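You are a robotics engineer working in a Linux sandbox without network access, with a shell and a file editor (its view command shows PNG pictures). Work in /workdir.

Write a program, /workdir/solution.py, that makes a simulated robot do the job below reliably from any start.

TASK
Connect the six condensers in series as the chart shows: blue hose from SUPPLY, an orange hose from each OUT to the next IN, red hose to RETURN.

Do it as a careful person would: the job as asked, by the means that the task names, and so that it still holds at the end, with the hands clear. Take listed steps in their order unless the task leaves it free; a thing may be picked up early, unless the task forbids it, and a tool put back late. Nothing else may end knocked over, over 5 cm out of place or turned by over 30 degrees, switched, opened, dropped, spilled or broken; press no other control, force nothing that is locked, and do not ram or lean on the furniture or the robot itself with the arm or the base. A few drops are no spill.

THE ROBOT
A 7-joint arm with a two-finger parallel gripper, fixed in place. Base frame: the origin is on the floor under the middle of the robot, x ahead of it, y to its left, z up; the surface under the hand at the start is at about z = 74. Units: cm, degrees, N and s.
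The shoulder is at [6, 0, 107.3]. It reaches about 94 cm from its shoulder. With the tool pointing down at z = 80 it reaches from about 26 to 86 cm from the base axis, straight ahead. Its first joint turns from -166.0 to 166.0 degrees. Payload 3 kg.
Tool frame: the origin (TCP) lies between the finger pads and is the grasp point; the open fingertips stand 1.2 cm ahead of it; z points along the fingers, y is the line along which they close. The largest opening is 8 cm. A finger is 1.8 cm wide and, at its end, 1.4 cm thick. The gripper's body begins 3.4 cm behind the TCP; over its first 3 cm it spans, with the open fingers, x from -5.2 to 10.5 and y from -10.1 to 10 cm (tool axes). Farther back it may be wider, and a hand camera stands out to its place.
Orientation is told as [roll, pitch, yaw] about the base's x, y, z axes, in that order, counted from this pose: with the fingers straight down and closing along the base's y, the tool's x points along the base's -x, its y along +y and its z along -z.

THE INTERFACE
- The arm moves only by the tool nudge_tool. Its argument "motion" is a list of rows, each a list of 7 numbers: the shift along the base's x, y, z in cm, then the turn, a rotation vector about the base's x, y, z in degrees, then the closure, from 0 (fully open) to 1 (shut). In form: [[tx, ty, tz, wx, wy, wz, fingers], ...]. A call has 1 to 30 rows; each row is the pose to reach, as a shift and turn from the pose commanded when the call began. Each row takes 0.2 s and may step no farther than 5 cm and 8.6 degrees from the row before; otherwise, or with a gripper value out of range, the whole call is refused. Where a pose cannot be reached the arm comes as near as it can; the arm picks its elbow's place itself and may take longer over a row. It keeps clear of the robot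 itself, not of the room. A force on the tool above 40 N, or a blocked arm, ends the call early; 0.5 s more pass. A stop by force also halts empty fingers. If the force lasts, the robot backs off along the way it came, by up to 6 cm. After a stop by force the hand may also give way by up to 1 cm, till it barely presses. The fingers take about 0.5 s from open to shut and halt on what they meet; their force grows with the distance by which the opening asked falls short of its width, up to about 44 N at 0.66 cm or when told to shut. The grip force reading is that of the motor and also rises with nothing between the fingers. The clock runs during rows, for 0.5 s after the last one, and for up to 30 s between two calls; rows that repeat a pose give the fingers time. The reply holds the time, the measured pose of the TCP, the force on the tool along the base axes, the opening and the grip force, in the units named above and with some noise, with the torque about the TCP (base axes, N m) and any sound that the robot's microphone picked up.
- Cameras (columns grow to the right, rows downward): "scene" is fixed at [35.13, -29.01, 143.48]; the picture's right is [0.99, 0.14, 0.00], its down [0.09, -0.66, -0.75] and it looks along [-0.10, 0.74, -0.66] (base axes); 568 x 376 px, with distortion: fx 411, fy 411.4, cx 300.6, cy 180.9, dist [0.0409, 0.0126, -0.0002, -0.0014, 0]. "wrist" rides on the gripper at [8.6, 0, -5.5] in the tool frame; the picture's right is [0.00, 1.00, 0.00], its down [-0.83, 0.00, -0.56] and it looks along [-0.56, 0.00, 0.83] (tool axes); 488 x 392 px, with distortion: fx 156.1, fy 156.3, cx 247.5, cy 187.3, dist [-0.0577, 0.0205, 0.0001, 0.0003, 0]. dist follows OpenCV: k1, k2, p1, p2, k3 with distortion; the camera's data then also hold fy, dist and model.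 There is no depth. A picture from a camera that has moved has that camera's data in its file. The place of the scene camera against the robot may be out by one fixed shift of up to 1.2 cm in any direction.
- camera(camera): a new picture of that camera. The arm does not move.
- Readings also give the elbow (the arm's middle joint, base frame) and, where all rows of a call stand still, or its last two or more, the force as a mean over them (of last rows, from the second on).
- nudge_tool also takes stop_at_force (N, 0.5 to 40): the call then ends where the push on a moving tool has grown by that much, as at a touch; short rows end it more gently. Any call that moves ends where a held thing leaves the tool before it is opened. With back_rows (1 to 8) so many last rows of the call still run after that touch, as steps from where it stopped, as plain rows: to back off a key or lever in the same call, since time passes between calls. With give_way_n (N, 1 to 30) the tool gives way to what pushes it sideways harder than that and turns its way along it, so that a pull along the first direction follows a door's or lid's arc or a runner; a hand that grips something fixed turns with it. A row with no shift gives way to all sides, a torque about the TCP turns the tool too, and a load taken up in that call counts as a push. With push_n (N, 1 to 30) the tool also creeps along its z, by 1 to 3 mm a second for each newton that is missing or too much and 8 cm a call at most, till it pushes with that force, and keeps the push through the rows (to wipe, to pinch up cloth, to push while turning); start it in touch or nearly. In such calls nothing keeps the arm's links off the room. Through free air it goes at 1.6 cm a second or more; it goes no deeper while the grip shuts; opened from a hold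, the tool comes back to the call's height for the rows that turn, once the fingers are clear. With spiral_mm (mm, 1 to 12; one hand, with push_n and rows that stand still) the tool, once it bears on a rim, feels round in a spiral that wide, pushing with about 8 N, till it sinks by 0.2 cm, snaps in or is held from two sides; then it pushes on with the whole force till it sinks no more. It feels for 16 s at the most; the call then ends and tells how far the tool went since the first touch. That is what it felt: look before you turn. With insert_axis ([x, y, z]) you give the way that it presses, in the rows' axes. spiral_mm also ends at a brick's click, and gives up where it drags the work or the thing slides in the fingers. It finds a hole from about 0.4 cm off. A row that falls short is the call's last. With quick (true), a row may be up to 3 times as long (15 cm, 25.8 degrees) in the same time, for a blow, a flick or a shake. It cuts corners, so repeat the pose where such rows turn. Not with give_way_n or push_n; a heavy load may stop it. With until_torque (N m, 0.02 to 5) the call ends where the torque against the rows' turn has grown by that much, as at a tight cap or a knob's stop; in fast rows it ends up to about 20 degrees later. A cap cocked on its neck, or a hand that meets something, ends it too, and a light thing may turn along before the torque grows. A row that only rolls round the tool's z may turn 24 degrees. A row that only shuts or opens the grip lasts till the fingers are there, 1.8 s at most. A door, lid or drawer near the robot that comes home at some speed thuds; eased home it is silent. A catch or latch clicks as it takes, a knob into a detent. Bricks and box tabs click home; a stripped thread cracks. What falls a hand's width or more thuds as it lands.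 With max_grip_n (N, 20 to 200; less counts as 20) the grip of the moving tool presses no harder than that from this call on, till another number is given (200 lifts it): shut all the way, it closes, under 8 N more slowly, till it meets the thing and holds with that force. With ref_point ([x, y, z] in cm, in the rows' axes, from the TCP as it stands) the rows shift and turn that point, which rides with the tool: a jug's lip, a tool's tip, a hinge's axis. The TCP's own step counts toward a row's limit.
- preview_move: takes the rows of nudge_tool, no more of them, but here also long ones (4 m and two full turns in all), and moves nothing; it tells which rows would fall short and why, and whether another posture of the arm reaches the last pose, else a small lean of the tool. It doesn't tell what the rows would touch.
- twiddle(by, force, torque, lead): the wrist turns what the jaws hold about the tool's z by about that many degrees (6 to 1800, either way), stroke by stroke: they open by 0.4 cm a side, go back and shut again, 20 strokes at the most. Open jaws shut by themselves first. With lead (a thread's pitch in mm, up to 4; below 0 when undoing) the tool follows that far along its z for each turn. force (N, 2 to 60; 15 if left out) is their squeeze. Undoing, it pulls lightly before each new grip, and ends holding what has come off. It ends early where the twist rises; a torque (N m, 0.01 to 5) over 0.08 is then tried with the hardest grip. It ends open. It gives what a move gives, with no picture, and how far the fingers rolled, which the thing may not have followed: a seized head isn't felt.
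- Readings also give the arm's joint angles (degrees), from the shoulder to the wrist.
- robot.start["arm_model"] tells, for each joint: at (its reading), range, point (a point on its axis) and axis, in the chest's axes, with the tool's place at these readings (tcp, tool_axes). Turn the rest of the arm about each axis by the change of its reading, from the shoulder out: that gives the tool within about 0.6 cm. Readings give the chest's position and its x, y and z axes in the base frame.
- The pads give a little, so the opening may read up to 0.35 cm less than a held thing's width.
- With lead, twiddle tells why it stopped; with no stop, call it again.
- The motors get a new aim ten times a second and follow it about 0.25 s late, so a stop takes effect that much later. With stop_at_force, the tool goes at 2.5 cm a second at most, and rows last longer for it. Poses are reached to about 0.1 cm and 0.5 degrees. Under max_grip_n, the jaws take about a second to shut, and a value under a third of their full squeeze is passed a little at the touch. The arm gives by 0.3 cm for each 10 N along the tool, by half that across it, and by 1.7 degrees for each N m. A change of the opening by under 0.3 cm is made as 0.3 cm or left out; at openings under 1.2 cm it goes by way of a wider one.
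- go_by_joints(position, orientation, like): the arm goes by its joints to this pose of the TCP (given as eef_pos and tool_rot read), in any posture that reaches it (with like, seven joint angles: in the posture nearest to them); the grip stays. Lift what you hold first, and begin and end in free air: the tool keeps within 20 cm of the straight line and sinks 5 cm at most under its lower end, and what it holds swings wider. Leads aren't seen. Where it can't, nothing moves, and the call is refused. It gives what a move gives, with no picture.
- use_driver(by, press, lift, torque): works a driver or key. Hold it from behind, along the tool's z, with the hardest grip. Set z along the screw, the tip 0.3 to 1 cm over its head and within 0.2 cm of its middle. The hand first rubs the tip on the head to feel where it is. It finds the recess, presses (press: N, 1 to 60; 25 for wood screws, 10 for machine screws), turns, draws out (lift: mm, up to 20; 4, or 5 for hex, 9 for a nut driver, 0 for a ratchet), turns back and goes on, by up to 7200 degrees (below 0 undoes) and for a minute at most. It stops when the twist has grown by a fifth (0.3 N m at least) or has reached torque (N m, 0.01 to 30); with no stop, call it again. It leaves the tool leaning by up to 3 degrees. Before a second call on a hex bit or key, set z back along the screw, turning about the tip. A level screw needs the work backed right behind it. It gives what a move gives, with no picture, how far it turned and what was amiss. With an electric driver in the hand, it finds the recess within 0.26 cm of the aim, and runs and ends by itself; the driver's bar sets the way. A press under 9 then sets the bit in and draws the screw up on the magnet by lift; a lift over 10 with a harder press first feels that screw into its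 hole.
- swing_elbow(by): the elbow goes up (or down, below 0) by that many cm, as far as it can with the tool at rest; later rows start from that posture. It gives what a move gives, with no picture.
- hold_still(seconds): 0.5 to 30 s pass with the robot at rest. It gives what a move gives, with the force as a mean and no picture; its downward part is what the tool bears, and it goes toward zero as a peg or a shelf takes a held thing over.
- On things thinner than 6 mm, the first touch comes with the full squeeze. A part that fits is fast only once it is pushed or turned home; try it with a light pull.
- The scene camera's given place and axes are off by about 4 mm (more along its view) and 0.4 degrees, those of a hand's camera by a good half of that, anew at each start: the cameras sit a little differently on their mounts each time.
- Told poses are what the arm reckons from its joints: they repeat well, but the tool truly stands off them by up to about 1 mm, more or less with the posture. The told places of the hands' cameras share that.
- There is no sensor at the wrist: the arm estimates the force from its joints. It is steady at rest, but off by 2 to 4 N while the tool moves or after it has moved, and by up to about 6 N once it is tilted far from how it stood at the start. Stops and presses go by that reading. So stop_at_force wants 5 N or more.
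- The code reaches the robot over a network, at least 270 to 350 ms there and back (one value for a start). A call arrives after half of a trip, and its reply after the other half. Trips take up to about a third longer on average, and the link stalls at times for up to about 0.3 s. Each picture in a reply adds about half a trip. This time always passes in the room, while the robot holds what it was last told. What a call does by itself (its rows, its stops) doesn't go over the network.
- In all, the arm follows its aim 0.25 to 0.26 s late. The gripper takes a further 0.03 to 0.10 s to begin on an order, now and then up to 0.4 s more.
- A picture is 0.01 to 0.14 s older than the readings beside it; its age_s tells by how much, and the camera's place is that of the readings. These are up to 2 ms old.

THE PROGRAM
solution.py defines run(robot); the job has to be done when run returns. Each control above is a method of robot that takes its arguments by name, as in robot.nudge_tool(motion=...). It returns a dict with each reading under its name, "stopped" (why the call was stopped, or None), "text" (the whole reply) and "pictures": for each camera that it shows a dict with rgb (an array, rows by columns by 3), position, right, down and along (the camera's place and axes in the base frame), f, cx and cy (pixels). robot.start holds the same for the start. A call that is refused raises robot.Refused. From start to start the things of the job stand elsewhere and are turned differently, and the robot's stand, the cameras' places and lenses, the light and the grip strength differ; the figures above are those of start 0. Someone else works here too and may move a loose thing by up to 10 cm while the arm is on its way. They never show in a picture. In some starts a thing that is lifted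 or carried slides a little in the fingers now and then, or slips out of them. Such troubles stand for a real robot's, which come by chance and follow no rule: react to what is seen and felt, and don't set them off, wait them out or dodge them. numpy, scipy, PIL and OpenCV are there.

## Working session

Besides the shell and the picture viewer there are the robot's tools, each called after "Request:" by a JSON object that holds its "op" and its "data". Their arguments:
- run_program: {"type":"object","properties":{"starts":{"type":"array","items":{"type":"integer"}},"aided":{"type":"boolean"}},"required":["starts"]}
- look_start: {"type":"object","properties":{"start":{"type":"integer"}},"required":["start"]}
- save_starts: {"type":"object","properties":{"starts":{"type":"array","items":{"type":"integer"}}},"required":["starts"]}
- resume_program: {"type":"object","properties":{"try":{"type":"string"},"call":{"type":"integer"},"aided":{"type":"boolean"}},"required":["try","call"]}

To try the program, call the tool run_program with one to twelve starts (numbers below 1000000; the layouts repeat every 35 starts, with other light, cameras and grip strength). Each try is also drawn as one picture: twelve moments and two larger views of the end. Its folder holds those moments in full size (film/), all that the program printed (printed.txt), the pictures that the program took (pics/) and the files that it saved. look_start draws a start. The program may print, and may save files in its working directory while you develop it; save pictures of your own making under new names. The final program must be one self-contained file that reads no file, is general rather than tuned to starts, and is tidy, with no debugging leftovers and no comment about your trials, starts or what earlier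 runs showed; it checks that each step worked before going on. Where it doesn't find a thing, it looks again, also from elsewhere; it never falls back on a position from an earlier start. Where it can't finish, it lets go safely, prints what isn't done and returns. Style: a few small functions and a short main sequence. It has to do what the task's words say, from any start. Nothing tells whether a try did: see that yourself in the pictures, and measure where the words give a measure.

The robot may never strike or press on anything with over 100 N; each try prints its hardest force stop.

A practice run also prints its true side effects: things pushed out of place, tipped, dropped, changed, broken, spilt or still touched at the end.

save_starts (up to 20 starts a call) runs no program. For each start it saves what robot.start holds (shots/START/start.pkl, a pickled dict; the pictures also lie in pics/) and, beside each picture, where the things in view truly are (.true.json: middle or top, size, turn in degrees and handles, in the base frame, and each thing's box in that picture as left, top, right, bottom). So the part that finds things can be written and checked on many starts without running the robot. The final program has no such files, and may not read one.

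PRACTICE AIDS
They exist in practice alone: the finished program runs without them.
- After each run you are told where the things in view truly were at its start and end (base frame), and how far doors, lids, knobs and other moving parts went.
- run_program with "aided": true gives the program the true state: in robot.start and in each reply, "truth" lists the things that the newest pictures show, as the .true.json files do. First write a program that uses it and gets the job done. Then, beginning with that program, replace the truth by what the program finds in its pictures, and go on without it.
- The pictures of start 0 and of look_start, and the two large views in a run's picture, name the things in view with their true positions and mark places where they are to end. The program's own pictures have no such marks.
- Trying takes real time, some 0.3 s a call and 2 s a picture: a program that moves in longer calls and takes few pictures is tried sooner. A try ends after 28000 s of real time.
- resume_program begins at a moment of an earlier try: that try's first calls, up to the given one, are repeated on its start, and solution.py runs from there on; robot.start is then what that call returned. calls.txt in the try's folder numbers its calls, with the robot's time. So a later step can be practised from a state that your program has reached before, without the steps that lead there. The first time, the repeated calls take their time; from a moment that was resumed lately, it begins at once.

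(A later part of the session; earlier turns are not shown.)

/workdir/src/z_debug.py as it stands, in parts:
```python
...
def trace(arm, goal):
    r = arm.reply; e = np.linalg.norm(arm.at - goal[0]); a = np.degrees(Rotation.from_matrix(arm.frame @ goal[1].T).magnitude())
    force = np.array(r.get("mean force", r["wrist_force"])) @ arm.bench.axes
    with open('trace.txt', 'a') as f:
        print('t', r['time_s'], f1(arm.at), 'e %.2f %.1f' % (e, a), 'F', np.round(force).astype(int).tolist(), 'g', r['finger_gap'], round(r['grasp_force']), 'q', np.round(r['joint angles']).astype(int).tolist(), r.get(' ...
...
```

```bash
cd /workdir && cat fake.py; echo ----; cat f2.py; echo ---; cat sm.py; ls tries 2>/dev/null | tail -30
```

```text
import sys,pickle,glob,os,time,re,traceback
import numpy as np
from lib import load
src=''.join(open(f).read() for f in sorted(glob.glob('src/[a-y]_*.py')))
exec(compile(src,'sol','exec'))
def trace(*a): pass
def keep(*a): pass
QUIET=('found','pair','short')
def note(*a):
    if a[0] not in QUIET: print('#',*a)
def f1(v, k=2): return np.round(np.asarray(v, float), k).tolist()
def hardness(h): return 0
class Fake:
    class Refused(Exception): pass
    def __init__(s,d,lo,hi):
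        L=pickle.load(open(d+'/log.pkl','rb'))
        fs=sorted(glob.glob(d+'/pics/*wrist.png'),key=lambda f:int(os.path.basename(f).split('_')[0]))
        s.fs=fs[-len(L):]; s.L=L; s.range=(lo,hi)
        s.bench=Bench(L[-1]['origin'],L[-1]['yaw']); s.mount=L[-1]['mount']
        s.p=s.bench.to_base([24,-14,16.]); s.R=s.bench.axes@hand_frame(0); s.gap=1.3; s.t=0; s.width=1.15; s.snap=False
        s.S=pickle.load(open('shots/0/start.pkl','rb')); s.J=Joints(s.S); s.sw=-20
        s.start=dict(s.S,**s.rep())
    def rep(s,**k):
        return dict(eef_pos=s.p.copy(),tool_rot=Rotation.from_matrix(s.R@TOOL_DOWN).as_euler('xyz',degrees=True),finger_gap=s.gap,stopped=None,text='',time_s=s.t,**{'joint angles':s.J.solve(s.p,s.R,s.sw).tolist()},**k)
    def nudge_tool(s,motion,**k):
        m=np.array(motion); assert 1<=len(m)<=30,len(m)
        d=np.diff(np.vstack([np.zeros(7),m]),axis=0)
        assert np.linalg.norm(d[:,:3],axis=1).max()<=5 and np.isfinite(m).all()
        s.p=s.p+m[-1,:3]; s.R=Rotation.from_rotvec(m[-1,3:6],degrees=True).as_matrix()@s.R
        s.gap=8*(1-m[-1,6]) or s.width; s.t+=.2*len(m)+.5
        z=s.bench.from_base(s.p)[2]
        return s.rep(**({'heard':'snap'} if s.snap and z<1.9 and m[-1,2]<-.4 else {}))
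    def preview_move(s,motion): return {'text':''}
    def go_by_joints(s,**k):
        s.sw=s.J.pose(k['like'])[2]; return s.rep()
    def camera(s,camera):
        at=s.bench.from_base(s.p)
        i=min(range(*s.range),key=lambda i:np.linalg.norm(s.L[i]['at']-at)+3*np.linalg.norm(s.L[i]['frame']-s.bench.axes.T@s.R))
        return {'pictures':{'wrist':load(s.fs[i])}}
def mk(d,lo,hi):
    r=Fake(d,lo,hi); arm=Arm(r); arm.bench=r.bench; arm.mount=r.mount; return r,Job(arm)
def attempt(name,f):
    t=time.time(); print('=====',name)
    try: print('->',f())
    except Exception: traceback.print_exc()
    print('%.0f s'%(time.time()-t))
if __name__=='__main__':
    r,j=mk('runs/017_start3',7,16); r.snap=True
    attempt('start',lambda:j.start_hose(0))
    r.range=(14,26); j.plugged={0}
    attempt('finish',lambda:j.finish_hose(1))
    attempt('unplug',lambda:j.unplug(0))
    attempt('check',j.check)
    r.range=(7,13); attempt('fetch',lambda:j.fetch(BLUE,0,5))
    r,j=mk('runs/017_start9',7,13); attempt('drag',lambda:j.start_hose(0)); attempt('drag',lambda:j.start_hose(2))
    r,j=mk('runs/017_start12',39,45); j.plugged={0,1}; attempt('fetch',lambda:j.fetch(ORANGE,0,5))
----
from fake import *
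r,j=mk('runs/018_start18',13,19); v=[j.arm.look_from([u,-14-3*(k%2),13],hand_frame(-12+18*(k%2))) for k,u in enumerate(range(-5,56,12))]
attempt('table blue',lambda:j.fetch(BLUE,v,[-15,-33,-4.6],[65,-4.5,-2.5]))
r.range=(19,33); attempt('stray blue',lambda:j.fetch_stray(BLUE,0,47.6))
r,j=mk('runs/018_start18',7,13); attempt('start',lambda:j.start_hose(0))
r,j=mk('runs/018_start12',7,13); attempt('start',lambda:j.start_hose(0))
r,j=mk('runs/018_start9',7,16); r.snap=True; attempt('start',lambda:j.start_hose(0))
r.range=(16,23); j.plugged={0}; attempt('finish',lambda:j.finish_hose(1)); j.plugged={0}
attempt('unplug',lambda:j.unplug(0));j.plugged={0};attempt('unplug',lambda:j.unplug(0))
print(firm(Coupling(0,np.array([-.19,0,1.07]),unit([.72,0,.7]),0)),firm(Coupling(0,np.array([-.68,0,1.55]),unit([.72,0,.7]),0)))
---
import sys,re,glob,ast
run=sys.argv[1]
for d in ([f'runs/{run}_start{s}' for s in sys.argv[2:]] or sorted(glob.glob(f'runs/{run}_start*'),key=lambda d:int(d.split('start')[1]))):
    print('==',d.split('start')[1],end=''); pic=0; wall=0; cand=[]; seats=[]
    def flush():
        global cand,seats
        if seats: print(' V%s:%s'%(pic,''.join(seats)),end=''); seats=[]
        if cand: c=max(cand,key=lambda c:c[1]+.03*max(c[2],-3)); print(' c(%s|%s)'%(','.join(map(str,c[0])),c[1]),end=''); cand=[]
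    for l in open(d+'/trace.txt'):
        if l.startswith('# seat'):
            m=re.match(r'# seat (\d+) (\[.*?\]) (\S+) (\S+)',l); o=eval(m[2]); s=float(m[4])
            seats.append('#' if s>(.58 if m[3]=='True' else .45) and sum(x*x for x in o)**.5<.3 else '.' if m[3]=='True' or s>.55 and o[2]>.45 else '?'); continue
        if l.startswith('# candidate'):
            m=re.match(r'# candidate (\[.*?\]) (\[.*?\]) (\S+) (\S+) (\S+)',l); m[5]=='True' and cand.append((eval(m[1]),float(m[3]),float(m[4]))); continue
        if l.startswith(('# found','# pair')): continue
        flush()
        if l.startswith('# pic'): pic=int(l.split()[2]); wall=l.split()[4]
        elif l.startswith('# LINK'): print('\n L%s@%s'%(l.split()[2],wall),end='')
        elif l.startswith('# drag'): print(' D%d'%pic,end='')
        elif l.startswith('# close'): print(' g%d(%s)'%(pic,l.split()[-1]),end='')
        elif l.startswith('# held'): print('H',end='')
        elif l.startswith('# poke'): print('.',end='')
        elif l.startswith('# REPLUG'): print(' R',end='')
        elif l.startswith('# EV'): print(' '+l[5:].strip(),end='')
        elif l.startswith('t '):
            for k,v in (('snap','S'),('pop','!POP'),('thud','!thud'),('limit at 40','!40N'),('blocked','!blk'),('left the','!slip'),('slipped','!slip')):
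                if k in l: print(v,end='')
    flush(); print(' END@%s'%wall)
```

```bash
cd /workdir && for d in runs/024_start*; do echo == $d; grep "EV " $d/trace.txt | grep -v "EV J" | cut -c1-150; done; grep -n "^t 54[0-9]\|^t 55[0-9]" runs/023_start4/trace.txt | cut -c1-150; grep -n " 54[0-9]\.\| 55[0-9]\." runs/023_start4/calls.txt | cut -c1-160 | head -30
```

```text
== runs/024_start12
# EV coil 12.26 [37.76, -15.81, -4.14] [-0.33, -0.94, 0.02] 0.28
# EV RES base True 1.16 slid 0.01 out 2.72 [-0.11, 0.06, 1.13] 46.02 True 18
# EV RES s25 True 1.16 slid 0.16 out 2.70 [-0.11, 0.12, 1.13] 47.58 True 24
# EV RES arc True 1.16 slid -0.03 out 2.71 [-0.11, 0.07, 1.17] 48.66 True 30
# EV RES s35 True 1.18 slid 0.62 out 3.34 [0.29, 0.23, 1.56] 44.32 True 36
# EV RES s-25 True 1.16 slid 0.23 out 2.80 [-0.04, -0.03, 1.18] 46.63 True 42
# EV RES s15t54 True 1.16 slid -0.04 out 2.38 [-0.21, 0.1, 0.88] 53.3 True 48
# EV RES thread True 1.18 slid -0.02 out 2.63 [-0.11, 0.06, 1.05] 48.93 True 54
# EV infeasible s25b
== runs/024_start18
# EV coil 6.52 [27.53, -13.22, -4.11] [-0.21, -0.98, 0.01] []
# EV coil 7.04 [27.18, -16.61, -4.09] [0.03, -1.0, 0.02] 0.27
# EV RES base True 1.2 slid -0.04 out 2.68 [-0.09, -0.19, 1.06] 47.02 True 24
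# EV RES s25 True 1.2 slid 0.14 out 2.68 [-0.13, -0.13, 1.1] 46.83 True 30
# EV RES arc True 1.2 slid -0.03 out 2.60 [-0.14, -0.22, 1.03] 48.37 True 36
# EV RES s35 True 1.19 slid 0.47 out 3.13 [0.18, -0.09, 1.47] 48.76 True 42
# EV RES s-25 True 1.17 slid 0.36 out 2.89 [0.04, -0.21, 1.26] 47.86 True 48
# EV RES s15t54 True 1.19 slid -0.01 out 2.36 [-0.2, -0.2, 0.9] 55.9 True 54
# EV RES thread False 0.51 slid 1.26 out 4.38 [0.63, -0.34, 2.5] 37.68 True 60
# EV RES s25b True 1.2 slid -0.15 out 2.48 [-0.34, -0.13, 1.0] 45.55 True 66
== runs/024_start20
# EV coil 6.61 [6.55, -10.97, -4.04] [-0.18, -0.98, 0.08] []
# EV coil 6.32 [5.96, -16.06, -4.03] [-0.05, -1.0, 0.07] 0.4
# EV infeasible base
# EV RES s25 True 1.25 slid -0.11 out 2.20 [-0.22, 0.04, 0.94] 66.32 False 27
# EV RES arc True 1.16 slid 0.23 out 2.95 [0.35, -0.13, 0.9] 38.67 True 33
# EV RES s35 False 2.21 slid -0.69 out 2.31 [-0.58, 0.04, 0.59] 24.54 True 39
# EV RES s-25 True 1.16 slid -0.55 out 1.95 [-1.54, -0.12, 1.71] 49.68 False 45
# EV RES s15t54 True 1.19 slid -0.82 out 1.57 [-0.88, -0.15, 0.41] 52.36 False 51
# EV RES thread False 0.43 slid 1.34 out 4.19 [0.54, -0.16, 2.6] 47.08 False 57
# EV infeasible s25b
== runs/024_start22
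# EV coil 6.27 [42.24, -16.72, -4.1] [-0.27, -0.96, 0.02] 0.22
# EV RES base False 1.62 slid -0.24 out 2.42 [-0.23, -0.3, 0.81] 46.19 True 18
# EV RES s25 True 1.18 slid -1.09 out 1.46 [-1.07, -0.17, 0.33] 47.53 False 24
# EV RES arc True 1.15 slid 0.14 out 2.82 [-0.33, -0.17, 1.54] 47.65 False 30
# EV RES s35 True 1.12 slid 0.36 out 3.06 [0.11, -0.04, 1.41] 47.3 True 36
# EV infeasible s-25
# EV RES s15t54 True 1.18 slid -0.75 out 1.68 [-0.75, -0.18, 0.45] 54.2 False 45
# EV RES thread False 0.81 slid 1.01 out 3.68 [0.84, -0.15, 1.61] 51.5 True 51
# EV RES s25b True 1.18 slid -0.95 out 1.63 [-1.29, -0.01, 0.86] 48.54 False 57
== runs/024_start55
# EV coil 6.22 [6.58, -11.01, -4.04] [-0.18, -0.98, 0.09] []
# EV coil 6.22 [5.35, -15.62, -4.08] [-0.19, -0.98, 0.06] 0.34
# EV infeasible base
# EV infeasible s25
# EV infeasible arc
# EV infeasible s35
# EV RES s-25 False 0.0 slid -0.41 out 2.15 [-0.18, -0.06, 0.38] 46.21 True 36
# EV RES s15t54 True 1.13 slid -1.00 out 1.42 [-1.29, 0.16, 0.8] 54.96 False 42
# EV RES thread False 0.55 slid 0.78 out 3.75 [0.41, 0.06, 2.07] 46.38 True 48
# EV RES s25b True 1.13 slid -0.48 out 2.23 [-1.05, 0.21, 1.26] 42.51 False 54
== runs/024_start57
# EV coil 6.0 [42.2, -16.75, -4.11] [-0.27, -0.96, -0.0] 0.22
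# EV RES base False 1.65 slid -0.25 out 2.40 [-0.34, -0.2, 0.92] 46.88 True 18
# EV RES s25 True 1.18 slid -1.19 out 1.41 [-1.05, 0.0, 0.25] 47.83 False 24
# EV RES arc False 0.51 slid 0.24 out 3.16 [-0.44, -0.13, 2.27] 49.4 False 30
# EV RES s35 True 1.18 slid -1.13 out 1.25 [-1.08, -0.08, 0.51] 65.19 False 36
# EV RES s-25 True 1.14 slid 0.04 out 2.53 [-0.55, -0.11, 1.41] 49.13 False 42
# EV RES s15t54 True 1.15 slid -1.18 out 1.23 [-1.23, -0.03, 0.33] 53.57 False 48
# EV RES thread False 0.7 slid 1.04 out 3.72 [0.62, -0.01, 1.81] 46.23 True 54
# EV RES s25b True 1.18 slid -1.13 out 1.60 [-0.97, -0.03, 0.37] 44.8 False 60
457:t 541.2 [11.68, -0.64, 2.47] e 0.04 0.4 F [-1, 0, 0] g 1.21 20 q [74, 76, -62, 104, 135, 25, -68]  
458:t 542.2 [11.67, -0.64, 2.47] e 0.01 0.0 F [-1, 0, 1] g 1.18 42 q [74, 76, -62, 104, 135, 24, -68]  
459:t 545.2 [11.75, -0.7, 1.94] e 0.58 0.5 F [-2, -2, 14] g 1.18 42 q [74, 78, -62, 104, 137, 24, -69] snap 
460:t 546.4 [11.75, -0.7, 1.95] e 0.16 0.3 F [-3, 2, 6] g 1.18 42 q [74, 77, -62, 104, 137, 25, -69]  
461:t 548.5 [11.75, -0.71, 1.94] e 0.01 0.1 F [-2, -1, 1] g 1.97 0 q [74, 78, -62, 104, 137, 25, -69]  
462:t 550.5 [11.79, -8.47, 2.61] e 0.54 1.5 F [-1, 10, -8] g 1.97 0 q [85, 72, -63, 120, 141, 26, -74]  
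464:t 552.0 [11.83, -13.22, 12.25] e 0.34 1.1 F [-2, -1, 0] g 1.27 0 q [97, 58, -73, 132, 132, 24, -74] pop, pop 
465:t 554.4 [-5.01, -14.01, 12.99] e 0.01 0.1 F [1, 1, 1] g 1.27 0 q [79, 50, -65, 98, 49, 78, -2]  
466:t 555.4 [-5.02, -13.95, 13.08] e 0.10 0.3 F [1, 2, 1] g 1.27 0 q [79, 50, -65, 98, 49, 78, -2]  
467:t 556.6 [-4.98, -14.06, 12.96] e 0.07 0.4 F [1, 2, 1] g 1.27 0 q [79, 50, -65, 98, 49, 78, -2]  
469:t 558.9 [6.95, -16.97, 13.04] e 0.07 0.3 F [0, 2, 1] g 1.27 0 q [96, 42, -78, 128, 56, 49, -18]  
286:286 541.2 s nudge_tool
287:287 542.2 s nudge_tool
288:288 545.2 s nudge_tool
289:289 546.4 s nudge_tool
290:290 548.5 s nudge_tool
291:291 550.5 s nudge_tool
292:292 552.0 s nudge_tool
293:293 554.4 s nudge_tool
294:294 555.4 s nudge_tool
295:295 556.6 s nudge_tool
296:296 556.9 s camera
297:297 558.9 s nudge_tool
298:298 559.2 s camera
```

```bash
cd /workdir && cat sv.py; python3 sv.py 024 22/13 22/14 22/15 22/16 20/22 20/23 20/24 20/25 && echo ok
```

```text
from off import *
ims=[]
for a in sys.argv[2:]:
    s,i=a.split('/')
    L,bench,view=getrun(f'runs/{sys.argv[1]}_start{s}')
    im=view(int(i)).picture['rgb'][:330].copy(); cv2.putText(im,a,(3,14),0,.5,(255,255,0),1); ims.append(im[::-1,::-1] if 0 else im)
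save('v/a.png',grid(ims,3))
ok
```

View /workdir/v/a.png

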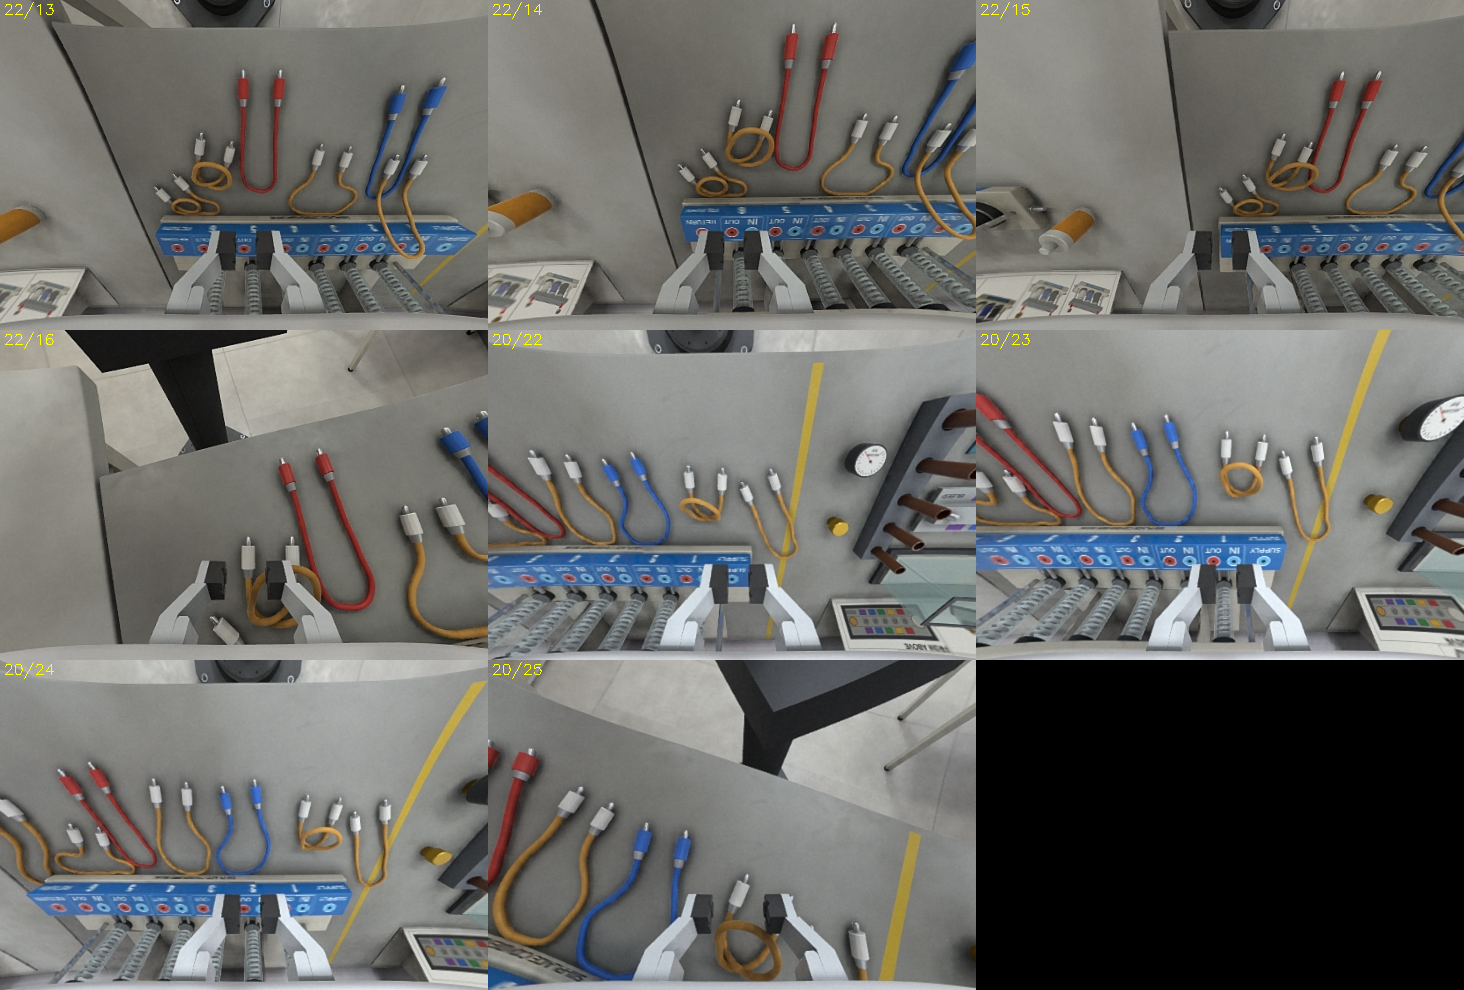

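```bash
cd /workdir && for s in 20 22 57; do echo == $s; grep -B12 "EV RES arc" runs/024_start$s/trace.txt | cut -c1-130; done; python3 sz.py 024 22/29 22/30 57/29 57/30 20/32 20/33; cat sz.py
```

```text
== 20
t 233.3 [8.03, -14.44, 1.82] e 0.09 0.4 F [1, -1, -1] g 2.61 0 q [-19, 80, 73, 113, -44, 83, 69]  
# pic 31 wall 434
# close [6.54, -16.69, -4.11] [-0.54, -0.84, 0.04] -> [6.55, -16.66, -4.16] [-0.53, -0.85, 0.02] [6.57, -16.65, -3.84] 0.83
t 236.8 [6.99, -16.01, -2.78] e 0.07 0.5 F [1, 1, 0] g 2.61 0 q [-18, 83, 68, 114, -48, 78, 69]  
t 238.0 [6.95, -16.0, -3.03] e 0.11 0.1 F [1, -1, 3] g 2.61 0 q [-18, 83, 68, 114, -48, 78, 69]  
t 240.2 [6.9, -15.99, -3.3] e 0.49 0.1 F [1, 0, 3] g 2.61 0 q [-18, 83, 68, 114, -48, 77, 68]  stopped in row 7: the force on the 
t 241.4 [6.93, -16.11, -3.28] e 0.15 0.1 F [1, 0, 1] g 2.61 0 q [-18, 83, 68, 114, -48, 77, 68]  
# pic 32 wall 452
t 243.5 [6.93, -16.12, -3.27] e 0.01 0.4 F [1, 0, 0] g 1.19 19 q [-18, 82, 68, 114, -48, 78, 68]  
t 244.6 [6.93, -16.12, -3.27] e 0.00 0.0 F [1, 0, 0] g 1.16 34 q [-18, 83, 68, 114, -48, 78, 68]  
# pic 33 wall 460
# in hand [-0.14, 0.0, 1.09] [0.74, 0.0, 0.67] -> [0.35, -0.13, 0.9] 38.67 1.03
# EV RES arc True 1.16 slid 0.23 out 2.95 [0.35, -0.13, 0.9] 38.67 True 33
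== 22
t 175.9 [43.19, -13.71, 1.75] e 0.05 0.3 F [-2, 2, 2] g 2.58 0 q [47, 65, -61, 97, 51, 102, -18]  
# pic 28 wall 341
# close [42.43, -16.16, -4.12] [-0.28, -0.96, 0.02] -> [42.44, -16.14, -4.13] [-0.29, -0.96, -0.02] [42.45, -16.12, -3.95] 0.85
t 179.3 [42.73, -15.36, -2.7] e 0.07 0.2 F [-1, 2, 3] g 2.58 0 q [49, 67, -59, 101, 55, 96, -19]  
t 180.6 [42.69, -15.43, -2.85] e 0.22 0.1 F [1, 4, 8] g 2.58 0 q [49, 67, -59, 102, 55, 96, -19]  
t 182.1 [42.67, -15.44, -2.84] e 0.89 0.0 F [1, 4, 5] g 2.58 0 q [49, 67, -58, 102, 55, 95, -19]  stopped in row 3: the force on t
t 183.3 [42.63, -15.51, -2.82] e 0.11 0.1 F [1, 3, 3] g 2.58 0 q [49, 67, -58, 102, 55, 96, -19]  
# pic 29 wall 358
t 185.4 [42.6, -15.54, -2.78] e 0.06 0.4 F [0, 3, 2] g 1.18 18 q [50, 66, -59, 102, 55, 95, -19]  
t 186.5 [42.61, -15.54, -2.77] e 0.01 0.1 F [0, 3, 2] g 1.15 38 q [50, 66, -59, 102, 55, 95, -19]  
# pic 30 wall 368
# in hand [-0.42, -0.0, 1.44] [0.75, -0.0, 0.67] -> [-0.33, -0.17, 1.54] 47.65 1.03
# EV RES arc True 1.15 slid 0.14 out 2.82 [-0.33, -0.17, 1.54] 47.65 False 30
== 57
t 183.0 [43.15, -14.29, 1.77] e 0.03 0.2 F [0, 0, 2] g 2.58 0 q [50, 67, -64, 100, 57, 103, -16]  
# pic 28 wall 389
# close [42.21, -16.54, -4.1] [-0.38, -0.93, 0.0] -> [42.22, -16.54, -4.08] [-0.39, -0.92, -0.02] [42.21, -16.55, -3.82] 0.83
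t 186.3 [42.46, -15.8, -2.69] e 0.07 0.1 F [1, 1, 2] g 2.58 0 q [52, 69, -62, 104, 61, 98, -17]  
t 187.6 [42.43, -15.95, -2.96] e 0.03 0.2 F [1, 1, 2] g 2.58 0 q [52, 69, -62, 104, 61, 98, -17]  
t 190.0 [42.46, -15.91, -3.31] e 0.36 0.1 F [1, 1, 2] g 2.58 0 q [51, 69, -61, 104, 61, 97, -17]  stopped in row 8: the force on t
t 191.2 [42.47, -15.91, -3.2] e 0.01 0.0 F [0, 0, 2] g 2.58 0 q [52, 69, -61, 104, 61, 97, -17]  
# pic 29 wall 409
t 194.1 [42.34, -15.68, -2.43] e 0.81 0.6 F [-3, 0, 15] g 0.91 20 q [51, 68, -62, 103, 61, 98, -17]  
t 195.7 [42.54, -15.69, -2.21] e 0.30 0.6 F [-1, -1, 29] g 0.51 40 q [52, 68, -62, 104, 60, 98, -16]  
# pic 30 wall 424
# in hand [-0.52, -0.0, 2.01] [0.75, -0.0, 0.67] -> [-0.44, -0.13, 2.27] 49.4 1.03
# EV RES arc False 0.51 slid 0.24 out 3.16 [-0.44, -0.13, 2.27] 49.4 False 30
from off import *
ims=[]
for a in sys.argv[2:]:
    s,i=a.split('/')
    L,bench,view=getrun(f'runs/{sys.argv[1]}_start{s}')
    i=int(i); im=view(i).picture['rgb'][190:330,165:345]; im=cv2.resize(im,None,fx=1.6,fy=1.6,interpolation=cv2.INTER_CUBIC); cv2.putText(im,a,(3,14),0,.5,(255,255,0),1); ims.append(im)
    T=sorted([(bench.from_base(t['centre'])-L[i]['at'])@L[i]['frame'] for t in L[i]['truth'] or [] if t['name']=='hose coupling'],key=np.linalg.norm)
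    if T: cv2.putText(im,str(f1(T[0],1)),(70,14),0,.5,(255,255,0),1)
save('v/a.png',grid(ims,5))
```

View /workdir/v/a.png

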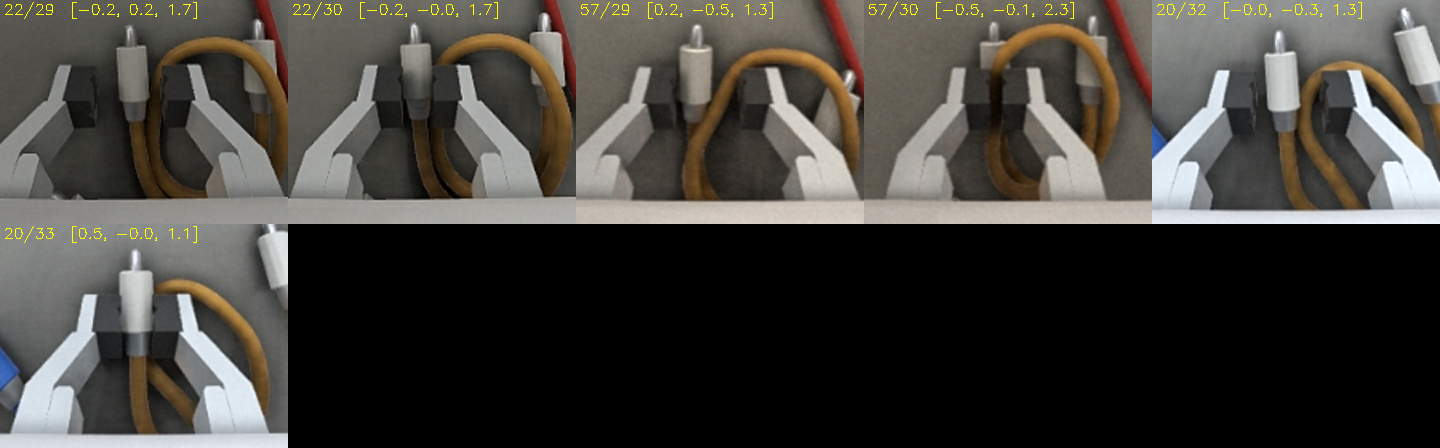

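```bash
cd /workdir && for d in runs/02[0-3]_start*; do python3 - "$d" <<'E'
import sys,re
d=sys.argv[1]; seq=[]
try: lines=open(d+'/trace.txt').read().split('\n')
except: sys.exit()
out=[];cur=[]
for l in lines:
    if l.startswith('# grasp'):
        if len(cur)>1: out.append(cur)
        cur=[]
    m=re.match(r'# in hand (\[.*?\]) (\[.*?\]) -> (\[.*?\]) (\S+) (\S+)',l)
    if m and m[5]=='1.03':
        c=eval(m[3]); a=eval(m[2]); cur.append(round(c[0]*a[0]+c[2]*a[2]+2.02,2))
if len(cur)>1: out.append(cur)
if out: print(d,out)
E
done
```

```text
runs/020_start10 [[2.34, 2.63], [2.51, 2.46]]
runs/020_start22 [[2.35, 2.71], [2.68, 2.46]]
runs/023_start1 [[1.77, 2.56]]
runs/023_start10 [[2.62, 2.47]]
runs/023_start12 [[2.53, 2.51]]
runs/023_start13 [[2.26, 2.77]]
runs/023_start20 [[1.43, 1.55], [1.35, 1.5], [1.41, 1.44], [1.53, 1.37], [1.43, 1.33]]
runs/023_start22 [[1.57, 1.74], [1.84, 1.8], [1.87, 1.86], [2.65, 2.57], [2.37, 2.28]]
runs/023_start4 [[2.09, 2.73], [2.41, 2.47]]
```

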